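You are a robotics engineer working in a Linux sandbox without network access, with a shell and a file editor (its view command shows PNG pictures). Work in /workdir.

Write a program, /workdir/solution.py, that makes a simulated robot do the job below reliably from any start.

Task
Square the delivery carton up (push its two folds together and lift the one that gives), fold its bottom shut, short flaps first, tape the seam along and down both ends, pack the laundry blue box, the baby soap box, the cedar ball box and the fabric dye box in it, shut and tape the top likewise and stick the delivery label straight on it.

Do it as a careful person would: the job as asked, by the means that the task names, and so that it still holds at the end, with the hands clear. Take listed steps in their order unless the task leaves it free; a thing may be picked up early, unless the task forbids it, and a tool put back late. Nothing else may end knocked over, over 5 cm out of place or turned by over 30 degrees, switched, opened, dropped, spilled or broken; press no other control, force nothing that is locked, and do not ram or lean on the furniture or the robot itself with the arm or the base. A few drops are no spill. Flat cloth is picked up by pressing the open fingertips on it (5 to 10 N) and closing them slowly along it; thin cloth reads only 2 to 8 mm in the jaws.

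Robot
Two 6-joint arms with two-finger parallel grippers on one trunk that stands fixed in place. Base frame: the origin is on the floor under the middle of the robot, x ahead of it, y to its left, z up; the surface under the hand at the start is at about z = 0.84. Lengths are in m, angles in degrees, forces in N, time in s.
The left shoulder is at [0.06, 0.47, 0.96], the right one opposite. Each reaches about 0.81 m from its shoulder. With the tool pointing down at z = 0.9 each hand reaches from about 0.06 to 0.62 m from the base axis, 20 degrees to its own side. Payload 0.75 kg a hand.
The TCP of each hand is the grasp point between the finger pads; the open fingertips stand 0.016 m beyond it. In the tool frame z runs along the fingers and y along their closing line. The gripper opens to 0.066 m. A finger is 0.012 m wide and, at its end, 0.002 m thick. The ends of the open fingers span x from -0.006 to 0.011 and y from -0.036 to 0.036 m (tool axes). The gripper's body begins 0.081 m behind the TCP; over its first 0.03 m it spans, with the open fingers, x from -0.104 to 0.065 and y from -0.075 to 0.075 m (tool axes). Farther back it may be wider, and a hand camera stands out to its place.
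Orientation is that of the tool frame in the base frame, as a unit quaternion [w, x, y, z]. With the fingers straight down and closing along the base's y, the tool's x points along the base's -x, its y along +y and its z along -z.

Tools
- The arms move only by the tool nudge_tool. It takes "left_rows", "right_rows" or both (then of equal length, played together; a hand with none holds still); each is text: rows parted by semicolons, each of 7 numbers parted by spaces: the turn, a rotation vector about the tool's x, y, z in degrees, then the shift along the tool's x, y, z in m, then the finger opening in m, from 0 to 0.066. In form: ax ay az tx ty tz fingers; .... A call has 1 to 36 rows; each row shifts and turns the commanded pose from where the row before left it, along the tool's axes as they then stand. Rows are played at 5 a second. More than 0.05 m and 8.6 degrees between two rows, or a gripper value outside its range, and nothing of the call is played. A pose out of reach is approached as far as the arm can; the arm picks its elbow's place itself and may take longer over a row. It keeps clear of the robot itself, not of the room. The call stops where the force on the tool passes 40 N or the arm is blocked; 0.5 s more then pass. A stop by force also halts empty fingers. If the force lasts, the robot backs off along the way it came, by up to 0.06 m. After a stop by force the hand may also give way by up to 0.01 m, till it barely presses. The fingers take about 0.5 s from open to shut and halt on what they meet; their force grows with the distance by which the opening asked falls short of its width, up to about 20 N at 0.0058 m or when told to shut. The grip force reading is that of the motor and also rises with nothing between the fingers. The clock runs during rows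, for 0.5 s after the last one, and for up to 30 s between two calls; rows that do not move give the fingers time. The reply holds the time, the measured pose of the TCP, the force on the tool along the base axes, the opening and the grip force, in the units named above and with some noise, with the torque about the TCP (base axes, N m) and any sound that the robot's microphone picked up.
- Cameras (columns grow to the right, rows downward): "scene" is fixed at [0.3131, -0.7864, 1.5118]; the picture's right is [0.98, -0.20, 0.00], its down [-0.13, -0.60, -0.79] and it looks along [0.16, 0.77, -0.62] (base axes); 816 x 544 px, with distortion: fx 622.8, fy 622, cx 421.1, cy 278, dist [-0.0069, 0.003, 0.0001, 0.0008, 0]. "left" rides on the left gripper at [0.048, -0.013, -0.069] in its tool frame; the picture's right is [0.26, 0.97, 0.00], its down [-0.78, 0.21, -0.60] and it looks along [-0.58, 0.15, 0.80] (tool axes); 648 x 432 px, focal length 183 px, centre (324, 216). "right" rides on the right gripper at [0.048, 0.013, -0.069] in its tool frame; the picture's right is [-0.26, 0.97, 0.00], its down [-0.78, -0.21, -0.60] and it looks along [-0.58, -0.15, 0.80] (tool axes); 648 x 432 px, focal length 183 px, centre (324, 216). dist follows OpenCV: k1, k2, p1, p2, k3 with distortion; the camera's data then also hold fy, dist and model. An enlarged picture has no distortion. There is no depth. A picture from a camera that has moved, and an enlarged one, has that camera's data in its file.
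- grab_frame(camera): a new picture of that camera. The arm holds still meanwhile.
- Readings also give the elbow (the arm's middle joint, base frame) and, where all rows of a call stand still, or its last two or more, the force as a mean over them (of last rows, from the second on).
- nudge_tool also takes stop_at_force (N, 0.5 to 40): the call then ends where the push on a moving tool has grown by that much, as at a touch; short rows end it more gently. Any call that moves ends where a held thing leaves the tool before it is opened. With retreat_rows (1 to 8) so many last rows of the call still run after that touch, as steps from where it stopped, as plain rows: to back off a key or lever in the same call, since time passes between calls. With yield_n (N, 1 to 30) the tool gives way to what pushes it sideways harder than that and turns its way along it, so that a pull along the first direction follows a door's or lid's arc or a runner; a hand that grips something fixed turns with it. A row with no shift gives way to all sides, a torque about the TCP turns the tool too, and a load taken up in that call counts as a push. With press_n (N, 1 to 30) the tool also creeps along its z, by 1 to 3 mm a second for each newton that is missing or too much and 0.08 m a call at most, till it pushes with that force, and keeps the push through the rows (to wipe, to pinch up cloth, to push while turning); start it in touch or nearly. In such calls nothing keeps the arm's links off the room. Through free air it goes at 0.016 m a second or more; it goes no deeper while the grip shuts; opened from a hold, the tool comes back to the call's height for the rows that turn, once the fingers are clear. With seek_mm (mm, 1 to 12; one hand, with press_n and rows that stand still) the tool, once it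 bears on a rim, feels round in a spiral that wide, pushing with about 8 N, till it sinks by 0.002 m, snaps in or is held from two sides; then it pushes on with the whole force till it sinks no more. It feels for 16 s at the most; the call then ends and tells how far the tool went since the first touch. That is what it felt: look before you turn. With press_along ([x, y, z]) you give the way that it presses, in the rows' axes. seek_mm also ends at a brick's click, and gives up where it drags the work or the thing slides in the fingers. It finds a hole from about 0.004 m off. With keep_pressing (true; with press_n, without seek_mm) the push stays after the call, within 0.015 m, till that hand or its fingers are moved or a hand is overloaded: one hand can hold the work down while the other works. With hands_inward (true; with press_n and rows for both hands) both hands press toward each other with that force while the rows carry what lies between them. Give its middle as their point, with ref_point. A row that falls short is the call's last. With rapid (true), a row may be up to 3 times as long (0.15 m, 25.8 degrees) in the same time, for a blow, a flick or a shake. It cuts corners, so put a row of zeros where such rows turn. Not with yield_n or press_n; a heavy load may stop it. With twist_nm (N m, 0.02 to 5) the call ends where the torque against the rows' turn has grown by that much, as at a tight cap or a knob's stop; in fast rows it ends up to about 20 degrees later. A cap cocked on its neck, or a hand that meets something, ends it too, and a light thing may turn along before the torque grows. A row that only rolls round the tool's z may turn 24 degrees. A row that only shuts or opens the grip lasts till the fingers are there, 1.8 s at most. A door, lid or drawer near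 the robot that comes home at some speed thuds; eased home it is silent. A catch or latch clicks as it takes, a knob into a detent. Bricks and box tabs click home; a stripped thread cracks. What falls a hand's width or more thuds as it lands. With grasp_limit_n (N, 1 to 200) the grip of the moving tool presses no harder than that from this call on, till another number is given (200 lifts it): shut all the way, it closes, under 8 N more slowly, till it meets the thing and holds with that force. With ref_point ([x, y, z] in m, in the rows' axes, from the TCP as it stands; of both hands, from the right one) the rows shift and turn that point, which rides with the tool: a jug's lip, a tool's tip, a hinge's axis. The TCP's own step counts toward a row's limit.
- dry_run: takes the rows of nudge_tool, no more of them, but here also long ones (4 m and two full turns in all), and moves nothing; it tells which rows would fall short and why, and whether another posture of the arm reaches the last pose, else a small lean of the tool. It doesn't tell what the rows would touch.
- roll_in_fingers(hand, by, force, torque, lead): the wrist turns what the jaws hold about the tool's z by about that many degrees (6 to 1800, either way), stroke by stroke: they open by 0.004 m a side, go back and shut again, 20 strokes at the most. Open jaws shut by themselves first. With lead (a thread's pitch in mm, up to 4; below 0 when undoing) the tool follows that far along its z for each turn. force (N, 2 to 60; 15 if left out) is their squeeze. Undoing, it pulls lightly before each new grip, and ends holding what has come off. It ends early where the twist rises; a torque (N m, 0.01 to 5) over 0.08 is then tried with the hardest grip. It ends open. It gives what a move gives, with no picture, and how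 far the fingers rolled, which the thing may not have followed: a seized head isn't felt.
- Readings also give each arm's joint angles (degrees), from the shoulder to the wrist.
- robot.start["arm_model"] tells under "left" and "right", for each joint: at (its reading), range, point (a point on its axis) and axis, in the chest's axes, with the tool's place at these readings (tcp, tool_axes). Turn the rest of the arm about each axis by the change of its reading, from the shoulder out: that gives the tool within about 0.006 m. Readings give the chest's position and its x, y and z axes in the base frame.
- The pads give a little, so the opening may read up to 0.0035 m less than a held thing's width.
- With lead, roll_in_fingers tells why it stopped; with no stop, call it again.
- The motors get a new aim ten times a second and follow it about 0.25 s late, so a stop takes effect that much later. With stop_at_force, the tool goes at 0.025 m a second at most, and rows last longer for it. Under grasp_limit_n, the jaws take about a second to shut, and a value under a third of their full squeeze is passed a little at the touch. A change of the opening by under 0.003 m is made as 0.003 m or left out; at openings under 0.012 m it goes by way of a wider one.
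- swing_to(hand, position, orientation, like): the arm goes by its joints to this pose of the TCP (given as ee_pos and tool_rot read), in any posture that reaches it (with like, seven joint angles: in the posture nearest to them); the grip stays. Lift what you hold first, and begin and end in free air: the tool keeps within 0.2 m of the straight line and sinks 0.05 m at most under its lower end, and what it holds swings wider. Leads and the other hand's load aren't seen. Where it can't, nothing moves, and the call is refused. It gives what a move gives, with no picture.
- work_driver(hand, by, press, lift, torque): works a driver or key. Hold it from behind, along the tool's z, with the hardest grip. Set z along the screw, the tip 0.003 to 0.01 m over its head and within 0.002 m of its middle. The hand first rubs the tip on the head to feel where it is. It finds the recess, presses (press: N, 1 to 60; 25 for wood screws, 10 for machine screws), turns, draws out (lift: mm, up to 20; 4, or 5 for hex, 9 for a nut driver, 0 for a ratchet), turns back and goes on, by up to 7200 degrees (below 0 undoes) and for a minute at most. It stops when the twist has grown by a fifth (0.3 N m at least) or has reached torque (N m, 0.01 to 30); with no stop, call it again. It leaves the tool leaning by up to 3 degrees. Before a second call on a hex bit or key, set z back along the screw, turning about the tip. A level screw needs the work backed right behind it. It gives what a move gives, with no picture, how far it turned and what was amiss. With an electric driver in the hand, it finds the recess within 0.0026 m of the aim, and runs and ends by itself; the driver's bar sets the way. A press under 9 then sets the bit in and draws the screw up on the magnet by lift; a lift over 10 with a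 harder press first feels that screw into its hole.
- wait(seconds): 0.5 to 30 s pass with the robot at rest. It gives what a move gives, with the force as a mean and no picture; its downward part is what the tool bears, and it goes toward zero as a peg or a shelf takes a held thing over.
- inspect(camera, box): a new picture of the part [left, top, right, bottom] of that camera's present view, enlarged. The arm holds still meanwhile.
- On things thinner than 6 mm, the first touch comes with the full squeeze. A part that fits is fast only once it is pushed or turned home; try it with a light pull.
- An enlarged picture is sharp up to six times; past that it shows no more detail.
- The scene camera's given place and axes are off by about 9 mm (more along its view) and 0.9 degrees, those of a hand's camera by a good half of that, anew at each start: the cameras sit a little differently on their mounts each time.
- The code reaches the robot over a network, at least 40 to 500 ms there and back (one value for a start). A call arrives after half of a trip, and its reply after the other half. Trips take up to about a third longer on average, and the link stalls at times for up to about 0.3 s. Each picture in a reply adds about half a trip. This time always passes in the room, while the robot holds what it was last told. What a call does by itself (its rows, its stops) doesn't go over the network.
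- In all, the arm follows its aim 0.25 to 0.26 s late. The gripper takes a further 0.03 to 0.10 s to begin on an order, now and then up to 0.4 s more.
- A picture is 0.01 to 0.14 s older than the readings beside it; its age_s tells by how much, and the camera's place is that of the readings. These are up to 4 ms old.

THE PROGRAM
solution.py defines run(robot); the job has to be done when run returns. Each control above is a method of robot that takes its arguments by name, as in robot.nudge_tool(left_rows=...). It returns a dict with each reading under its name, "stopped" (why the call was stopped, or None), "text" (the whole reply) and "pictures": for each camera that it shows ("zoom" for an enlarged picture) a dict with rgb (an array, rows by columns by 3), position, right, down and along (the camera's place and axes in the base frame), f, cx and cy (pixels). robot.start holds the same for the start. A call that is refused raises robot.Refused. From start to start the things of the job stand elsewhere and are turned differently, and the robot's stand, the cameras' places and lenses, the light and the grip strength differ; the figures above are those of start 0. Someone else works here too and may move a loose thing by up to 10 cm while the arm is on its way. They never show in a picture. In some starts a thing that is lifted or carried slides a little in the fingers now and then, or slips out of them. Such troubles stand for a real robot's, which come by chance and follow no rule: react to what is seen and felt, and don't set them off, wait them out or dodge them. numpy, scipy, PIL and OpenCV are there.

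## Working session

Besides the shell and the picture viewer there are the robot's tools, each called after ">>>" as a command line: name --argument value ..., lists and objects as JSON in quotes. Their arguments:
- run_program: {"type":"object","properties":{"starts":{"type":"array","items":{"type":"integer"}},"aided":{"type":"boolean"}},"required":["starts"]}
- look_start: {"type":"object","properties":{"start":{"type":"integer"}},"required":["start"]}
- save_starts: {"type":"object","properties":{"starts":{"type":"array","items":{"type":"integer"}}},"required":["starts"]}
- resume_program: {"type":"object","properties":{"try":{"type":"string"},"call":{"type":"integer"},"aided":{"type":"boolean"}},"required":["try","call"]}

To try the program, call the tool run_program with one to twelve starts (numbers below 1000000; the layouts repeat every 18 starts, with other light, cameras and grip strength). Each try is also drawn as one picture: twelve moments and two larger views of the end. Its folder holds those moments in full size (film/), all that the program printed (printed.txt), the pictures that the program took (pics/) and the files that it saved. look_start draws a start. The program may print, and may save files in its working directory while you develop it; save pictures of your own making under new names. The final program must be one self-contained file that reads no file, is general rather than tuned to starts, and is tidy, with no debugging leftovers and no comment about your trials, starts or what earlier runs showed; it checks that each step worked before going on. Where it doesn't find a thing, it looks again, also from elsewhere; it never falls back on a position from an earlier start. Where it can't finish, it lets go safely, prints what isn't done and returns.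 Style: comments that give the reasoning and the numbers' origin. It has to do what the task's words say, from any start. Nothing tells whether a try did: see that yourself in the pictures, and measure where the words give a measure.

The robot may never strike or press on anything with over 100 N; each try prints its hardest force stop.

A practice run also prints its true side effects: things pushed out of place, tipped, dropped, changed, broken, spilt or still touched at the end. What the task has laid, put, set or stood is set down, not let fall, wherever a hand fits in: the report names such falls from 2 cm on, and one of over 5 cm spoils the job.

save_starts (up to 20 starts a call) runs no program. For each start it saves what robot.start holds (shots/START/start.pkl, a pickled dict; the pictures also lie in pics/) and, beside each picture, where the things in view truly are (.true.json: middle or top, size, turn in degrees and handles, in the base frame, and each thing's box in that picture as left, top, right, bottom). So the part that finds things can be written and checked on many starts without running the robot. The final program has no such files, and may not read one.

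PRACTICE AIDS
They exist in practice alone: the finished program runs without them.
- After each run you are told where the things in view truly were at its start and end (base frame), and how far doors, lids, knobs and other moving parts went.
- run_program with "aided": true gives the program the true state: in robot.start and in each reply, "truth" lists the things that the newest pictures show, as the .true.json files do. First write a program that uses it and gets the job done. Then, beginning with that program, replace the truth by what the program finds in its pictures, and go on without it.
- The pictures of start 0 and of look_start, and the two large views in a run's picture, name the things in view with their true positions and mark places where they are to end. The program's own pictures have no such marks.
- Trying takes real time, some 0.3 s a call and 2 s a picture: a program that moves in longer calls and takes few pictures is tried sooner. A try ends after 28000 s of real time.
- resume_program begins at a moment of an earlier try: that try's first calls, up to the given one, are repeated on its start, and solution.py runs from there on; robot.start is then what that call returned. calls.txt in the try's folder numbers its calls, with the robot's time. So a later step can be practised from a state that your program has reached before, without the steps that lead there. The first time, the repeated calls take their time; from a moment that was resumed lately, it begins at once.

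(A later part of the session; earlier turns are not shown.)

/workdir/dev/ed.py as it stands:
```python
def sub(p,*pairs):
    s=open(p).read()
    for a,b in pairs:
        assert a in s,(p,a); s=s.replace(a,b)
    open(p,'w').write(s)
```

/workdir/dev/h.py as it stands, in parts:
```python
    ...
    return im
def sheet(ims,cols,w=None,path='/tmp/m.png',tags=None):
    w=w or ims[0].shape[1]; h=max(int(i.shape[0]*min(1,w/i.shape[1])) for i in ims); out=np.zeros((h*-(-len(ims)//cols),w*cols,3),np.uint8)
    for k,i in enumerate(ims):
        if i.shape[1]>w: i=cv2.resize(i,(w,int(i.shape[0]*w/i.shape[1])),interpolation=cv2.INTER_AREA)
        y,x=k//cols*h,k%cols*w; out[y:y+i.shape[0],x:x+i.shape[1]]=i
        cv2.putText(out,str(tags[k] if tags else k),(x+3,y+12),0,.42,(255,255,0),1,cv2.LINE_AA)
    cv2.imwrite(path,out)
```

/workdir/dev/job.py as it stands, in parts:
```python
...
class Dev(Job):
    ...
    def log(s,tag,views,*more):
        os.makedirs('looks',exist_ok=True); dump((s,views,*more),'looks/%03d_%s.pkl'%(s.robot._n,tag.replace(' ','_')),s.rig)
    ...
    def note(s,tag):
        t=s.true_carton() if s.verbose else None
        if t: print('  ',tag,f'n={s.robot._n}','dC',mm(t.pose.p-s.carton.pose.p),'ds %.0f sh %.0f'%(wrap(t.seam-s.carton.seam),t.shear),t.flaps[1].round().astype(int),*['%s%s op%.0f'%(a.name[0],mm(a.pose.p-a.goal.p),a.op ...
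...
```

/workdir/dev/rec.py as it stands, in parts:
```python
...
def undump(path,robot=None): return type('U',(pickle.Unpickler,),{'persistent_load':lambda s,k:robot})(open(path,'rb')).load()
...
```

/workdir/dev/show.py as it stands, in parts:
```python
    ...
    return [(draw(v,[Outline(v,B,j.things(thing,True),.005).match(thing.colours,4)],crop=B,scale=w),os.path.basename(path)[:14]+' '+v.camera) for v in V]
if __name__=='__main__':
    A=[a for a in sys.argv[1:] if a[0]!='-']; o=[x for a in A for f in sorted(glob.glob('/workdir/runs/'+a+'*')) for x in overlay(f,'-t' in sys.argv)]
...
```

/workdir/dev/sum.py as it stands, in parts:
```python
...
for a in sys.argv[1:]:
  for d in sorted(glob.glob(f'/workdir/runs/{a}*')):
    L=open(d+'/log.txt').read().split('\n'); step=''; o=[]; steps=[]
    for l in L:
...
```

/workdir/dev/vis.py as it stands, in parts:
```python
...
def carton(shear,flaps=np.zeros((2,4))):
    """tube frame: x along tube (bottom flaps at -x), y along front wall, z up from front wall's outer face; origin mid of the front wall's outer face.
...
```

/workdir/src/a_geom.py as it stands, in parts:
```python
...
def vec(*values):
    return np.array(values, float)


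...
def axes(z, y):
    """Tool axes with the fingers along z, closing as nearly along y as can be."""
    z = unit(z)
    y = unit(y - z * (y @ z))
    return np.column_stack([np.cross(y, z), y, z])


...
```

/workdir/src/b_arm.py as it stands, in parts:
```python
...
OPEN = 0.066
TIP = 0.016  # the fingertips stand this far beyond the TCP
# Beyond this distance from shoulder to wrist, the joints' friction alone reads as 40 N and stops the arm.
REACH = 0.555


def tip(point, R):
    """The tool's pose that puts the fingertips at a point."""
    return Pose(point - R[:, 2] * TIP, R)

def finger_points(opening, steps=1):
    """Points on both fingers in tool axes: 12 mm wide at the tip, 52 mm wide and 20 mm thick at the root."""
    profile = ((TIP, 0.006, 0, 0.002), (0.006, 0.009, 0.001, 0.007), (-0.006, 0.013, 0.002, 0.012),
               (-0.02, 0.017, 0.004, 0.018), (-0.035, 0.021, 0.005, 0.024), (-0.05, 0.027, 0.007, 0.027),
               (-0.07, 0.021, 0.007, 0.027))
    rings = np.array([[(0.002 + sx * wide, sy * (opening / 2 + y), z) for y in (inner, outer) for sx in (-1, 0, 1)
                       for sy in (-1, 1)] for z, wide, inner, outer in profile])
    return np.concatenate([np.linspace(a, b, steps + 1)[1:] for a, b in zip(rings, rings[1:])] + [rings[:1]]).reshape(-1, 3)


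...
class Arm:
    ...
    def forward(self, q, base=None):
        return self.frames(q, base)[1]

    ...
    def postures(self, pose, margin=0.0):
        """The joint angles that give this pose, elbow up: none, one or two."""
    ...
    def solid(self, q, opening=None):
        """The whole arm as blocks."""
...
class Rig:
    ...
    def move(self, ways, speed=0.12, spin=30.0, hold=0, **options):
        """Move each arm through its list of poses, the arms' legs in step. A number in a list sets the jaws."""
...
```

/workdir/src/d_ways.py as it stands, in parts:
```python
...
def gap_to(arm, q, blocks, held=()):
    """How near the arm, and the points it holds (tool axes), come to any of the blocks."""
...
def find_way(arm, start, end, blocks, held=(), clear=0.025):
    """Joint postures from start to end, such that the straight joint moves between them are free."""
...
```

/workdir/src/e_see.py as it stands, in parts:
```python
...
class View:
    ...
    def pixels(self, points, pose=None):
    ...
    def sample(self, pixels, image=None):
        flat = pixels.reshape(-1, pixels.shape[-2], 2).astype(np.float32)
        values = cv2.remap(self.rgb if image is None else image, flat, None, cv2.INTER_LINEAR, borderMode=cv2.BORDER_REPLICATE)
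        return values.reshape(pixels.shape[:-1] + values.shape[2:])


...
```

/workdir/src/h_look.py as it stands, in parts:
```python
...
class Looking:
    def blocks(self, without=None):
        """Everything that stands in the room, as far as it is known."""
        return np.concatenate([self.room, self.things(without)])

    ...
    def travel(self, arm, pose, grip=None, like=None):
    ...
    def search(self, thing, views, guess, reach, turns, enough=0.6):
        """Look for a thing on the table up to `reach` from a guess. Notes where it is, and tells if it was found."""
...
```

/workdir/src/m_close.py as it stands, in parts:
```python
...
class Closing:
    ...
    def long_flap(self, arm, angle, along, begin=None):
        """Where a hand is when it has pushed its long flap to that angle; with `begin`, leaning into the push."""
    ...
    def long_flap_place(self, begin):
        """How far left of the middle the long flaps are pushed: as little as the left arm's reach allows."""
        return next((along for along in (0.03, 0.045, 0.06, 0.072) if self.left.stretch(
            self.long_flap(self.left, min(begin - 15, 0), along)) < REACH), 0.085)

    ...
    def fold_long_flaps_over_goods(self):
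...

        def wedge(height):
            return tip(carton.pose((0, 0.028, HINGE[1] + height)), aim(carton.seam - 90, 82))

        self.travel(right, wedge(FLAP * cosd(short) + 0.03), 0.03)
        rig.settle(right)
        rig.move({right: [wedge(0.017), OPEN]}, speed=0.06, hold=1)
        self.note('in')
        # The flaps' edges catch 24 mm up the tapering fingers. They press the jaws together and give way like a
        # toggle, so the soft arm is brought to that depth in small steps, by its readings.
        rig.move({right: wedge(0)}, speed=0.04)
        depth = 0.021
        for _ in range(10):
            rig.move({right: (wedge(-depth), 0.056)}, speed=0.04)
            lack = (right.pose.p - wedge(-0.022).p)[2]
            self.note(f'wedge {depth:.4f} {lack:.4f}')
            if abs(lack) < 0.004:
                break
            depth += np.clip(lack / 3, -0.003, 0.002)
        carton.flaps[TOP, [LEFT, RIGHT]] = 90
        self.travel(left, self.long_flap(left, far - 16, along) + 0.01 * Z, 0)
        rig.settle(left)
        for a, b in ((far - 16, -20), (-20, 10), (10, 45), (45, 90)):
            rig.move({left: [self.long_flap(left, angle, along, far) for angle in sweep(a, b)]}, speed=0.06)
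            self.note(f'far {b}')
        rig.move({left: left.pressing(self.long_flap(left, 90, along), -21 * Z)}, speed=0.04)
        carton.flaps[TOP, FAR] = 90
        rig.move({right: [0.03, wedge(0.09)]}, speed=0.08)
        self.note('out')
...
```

```bash
cd /workdir; python3 - <<'E'
import sys; sys.path.insert(0,'dev')
from ed import sub
s=open('src/m_close.py').read()
a=s.index("        # The flaps' edges catch 24 mm"); b=s.index("        carton.flaps[TOP, [LEFT, RIGHT]] = 90\n        self.travel(left")
s=s[:a]+"""        # The flaps' edges catch on the tapering fingers and press the jaws together like a toggle. The jaws yield
        # step by step, so that it does not snap through. Their opening tells how far up the fingers the edges sit.
        depth, grip = 0.014, OPEN
        for _ in range(10):
            rig.move({right: (wedge(-depth), grip)}, speed=0.04)
            caught = np.interp((LONG + CARD - right.opening) / 2 - FLAP, FINGER[:, 3], TIP - FINGER[:, 0])
            lack = (right.pose.p - wedge(-caught).p)[2]
            self.note(f'wedge {depth:.4f} {caught:.4f} {lack:.4f}')
            if lack < 0.001:
                break
            depth, grip = depth + min(lack, 0.004), min(grip, right.opening + 0.004)
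"""+s[b:]
open('src/m_close.py','w').write(s)
sub('src/b_arm.py',("""    profile = ((TIP, 0.006, 0, 0.002), (0.006, 0.009, 0.001, 0.007), (-0.006, 0.013, 0.002, 0.012),
               (-0.02, 0.017, 0.004, 0.018), (-0.035, 0.021, 0.005, 0.024), (-0.05, 0.027, 0.007, 0.027),
               (-0.07, 0.021, 0.007, 0.027))
""",""),("inner, outer in profile]","inner, outer in FINGER]"),
("REACH = 0.555\n","""REACH = 0.555
# A finger, measured in pictures. Per row: the tool's z, half its width, and where its inner and its outer face are.
FINGER = np.array([(TIP, 0.006, 0, 0.002), (0.006, 0.009, 0.001, 0.007), (-0.006, 0.013, 0.002, 0.012),
                   (-0.02, 0.017, 0.004, 0.018), (-0.035, 0.021, 0.005, 0.024), (-0.05, 0.027, 0.007, 0.027),
                   (-0.07, 0.021, 0.007, 0.027)])
"""),("""    \"\"\"Points on both fingers in tool axes: 12 mm wide at the tip, 52 mm wide and 20 mm thick at the root.\"\"\"""","""    \"\"\"Points on both fingers, in tool axes.\"\"\""""))
E
cat >> dev/job.py <<'E'
def at_call(j,run,n):
    """put the arms of an undumped job where they were at that call"""
    for l in open(f'/workdir/runs/{run}/texts.txt'):
        if l.startswith(f'#{n} '):
            for a in j.rig.arms:
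                g=eval(re.search(a.name+r'_joint angles: (\[.*?\])',l)[1]); a.read=vec(*g[:2],*g[3:])*a.signs; a.q=a.q_goal=a.read+a.error; a.pose=a.goal=a.forward(a.q); a.grip=a.opening=float(re.search(a.name+r'_opening: ([\d.]+)',l)[1])
E
cat > /tmp/t.py <<'E'
import sys; sys.path.insert(0,'/workdir/dev')
from job import *
j=undump('/workdir/runs/103_start5/before_top.pkl'); at_call(j,'103_start5',462); r=j.right; r.grip=OPEN; c=j.carton
far,near=c.flaps[TOP,[FAR,NEAR]]; along=j.long_flap_place(far); c.flaps[TOP,[LEFT,RIGHT,FAR]]=90
pose=j.long_flap(r,near-16,along-.03); B=np.concatenate([j.blocks(),j.left.solid(j.left.q)])
print(along,r.q,gap_to(r,r.q,B))
for q in r.postures(pose,2):
    print(q,gap_to(r,q,B),[round(gap_to(r,q,B[i:i+1]),3) for i in range(len(B))]); t=time.time(); print(find_way(r,r.q,q,B),time.time()-t)
print(r.postures(pose,-20))
E
python3 /tmp/t.py
```

```text
0.03 [52.436  5.632 86.257 -0.931 80.123  6.887] 0.024937288807028682
[  65.902  -31.927  160.718 -128.49    24.252  138.855] 0.016801115348888996 [0.06, 0.06, 0.06, 0.06, 0.06, 0.06, 0.06, 0.06, 0.06, np.float64(0.058), 0.06, np.float64(0.017), 0.06, 0.06, 0.06, 0.06, 0.06, 0.06, 0.06, 0.06, 0.06, 0.06, 0.06, 0.06, 0.06, 0.06, 0.06, 0.06, 0.06, 0.06, 0.06, 0.06, 0.06, 0.06, 0.06, 0.06, 0.06]
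[array([52.681,  5.521, 67.229, -0.964, 99.262,  6.815]), array([ 52.958, -44.418, 162.061, -75.92 ,  58.705,  11.086]), array([  70.696,  -24.298,  167.343, -138.753,   36.606,  154.667]), array([  65.902,  -31.927,  160.718, -128.49 ,   24.252,  138.855])] 1.1249659061431885
[ 65.902 -31.927 160.718  51.51  -24.252 -41.145] 0.016801115348888996 [0.06, 0.06, 0.06, 0.06, 0.06, 0.06, 0.06, 0.06, 0.06, np.float64(0.058), 0.06, np.float64(0.017), 0.06, 0.06, 0.06, 0.06, 0.06, 0.06, 0.06, 0.06, 0.06, 0.06, 0.06, 0.06, 0.06, 0.06, 0.06, 0.06, 0.06, 0.06, 0.06, 0.06, 0.06, 0.06, 0.06, 0.06, 0.06]
[array([52.681,  5.521, 67.229, -0.964, 99.262,  6.815]), array([ 73.772, -49.473, 164.183,  40.748,  74.656, -66.201]), array([ 65.902, -31.927, 160.718,  51.51 , -24.252, -41.145])] 0.2941567897796631
[array([  65.902,  -31.927,  160.718, -128.49 ,   24.252,  138.855]), array([ 65.902, -31.927, 160.718,  51.51 , -24.252, -41.145])]
```

```bash
cd /workdir; cat > dev/tapes.py <<'E'
"""python3 dev/tapes.py RUN...: rectified lid + end walls from the looks after taping"""
from job import *
def strip(v,c,k=2):
    s=np.arange(-END-.07,END+.07,.001); y=np.arange(-.078,.078,.001)
    x=np.clip(s,-END,END); z=LID-np.abs(s-x); P=c.pose(np.stack(np.broadcast_arrays(x[None],-y[:,None],z[None]),-1))
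    N=np.where(s<-END,-1,np.where(s>END,1,0)); n=np.stack([N,0*N,N==0],-1)@c.pose.R.T
    ok=((v.pose.p-P)*n[None]).sum(-1)>0.02
    return (np.clip(v.sample(v.pixels(P)),0,255)*ok[...,None]).astype(np.uint8)
if __name__=='__main__':
    I=[];T=[]
    for a in sys.argv[1:]:
      for d in sorted(glob.glob(f'/workdir/runs/{a}*')):
        L=open(d+'/log.txt').read()
        for step in ('turn','label'):
            m=re.search(rf'\[(\d+)\] see carton.*\n== {step}',L)
            if m:
                j,V,_,c,t=undump(glob.glob(f'{d}/looks/{int(m[1]):03d}_carton.pkl')[0])[:5]
                for v in V[:3]: I.append(strip(v,c)); T.append(f'{d[-7:]} {step} {v.camera}')
    rows=[np.hstack([cv2.putText(np.ascontiguousarray(i),t,(2,12),0,.45,(0,255,255)) for i,t in zip(I[k:k+3],T[k:k+3])]) for k in range(0,len(I),3)]
    cv2.imwrite('/tmp/m.png',np.vstack(rows)[...,::-1])
E
python3 dev/tapes.py 103
```

```text
(no output)
```

View /tmp/m.png

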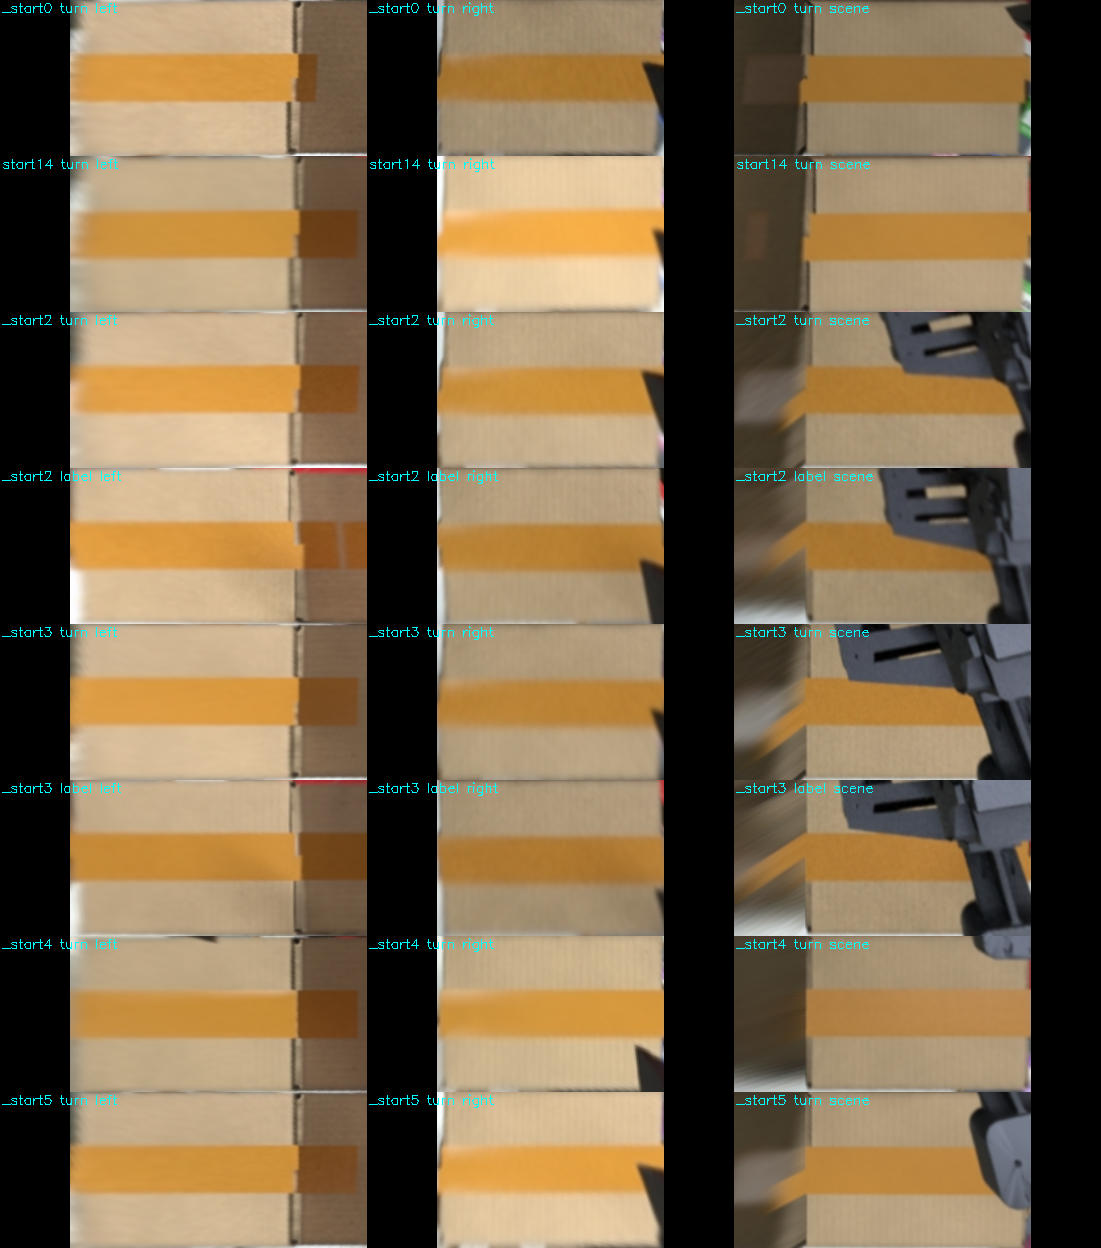

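```bash
cd /workdir; wc -l src/* dev/*.py
```

```text
      0 src/__pycache__
    172 src/a_geom.py
    335 src/b_arm.py
    108 src/c_things.py
     77 src/d_ways.py
    209 src/e_see.py
     87 src/f_calibrate.py
    229 src/h_look.py
    107 src/l_square.py
    138 src/m_close.py
    226 src/n_tape.py
     48 src/o_turn.py
    114 src/p_pack.py
     59 src/q_label.py
     90 src/z_job.py
     69 dev/aid.py
     20 dev/cal1.py
     33 dev/cal2.py
     26 dev/cal3.py
      8 dev/cal4.py
     16 dev/cal5.py
     24 dev/cal6.py
     16 dev/cal7.py
     12 dev/drv.py
     53 dev/dry.py
      5 dev/ed.py
     29 dev/exp_lip.py
     80 dev/fast.py
    152 dev/h.py
     86 dev/job.py
     16 dev/kin.py
    145 dev/lib.py
     14 dev/mont.py
     21 dev/rec.py
     18 dev/rect.py
     27 dev/search1.py
     26 dev/search2.py
     21 dev/search3.py
      9 dev/show.py
     16 dev/sum.py
     21 dev/sysid.py
     12 dev/t1.py
     20 dev/tapes.py
      7 dev/two.py
     16 dev/tx.py
     95 dev/vis.py
   3112 total
```

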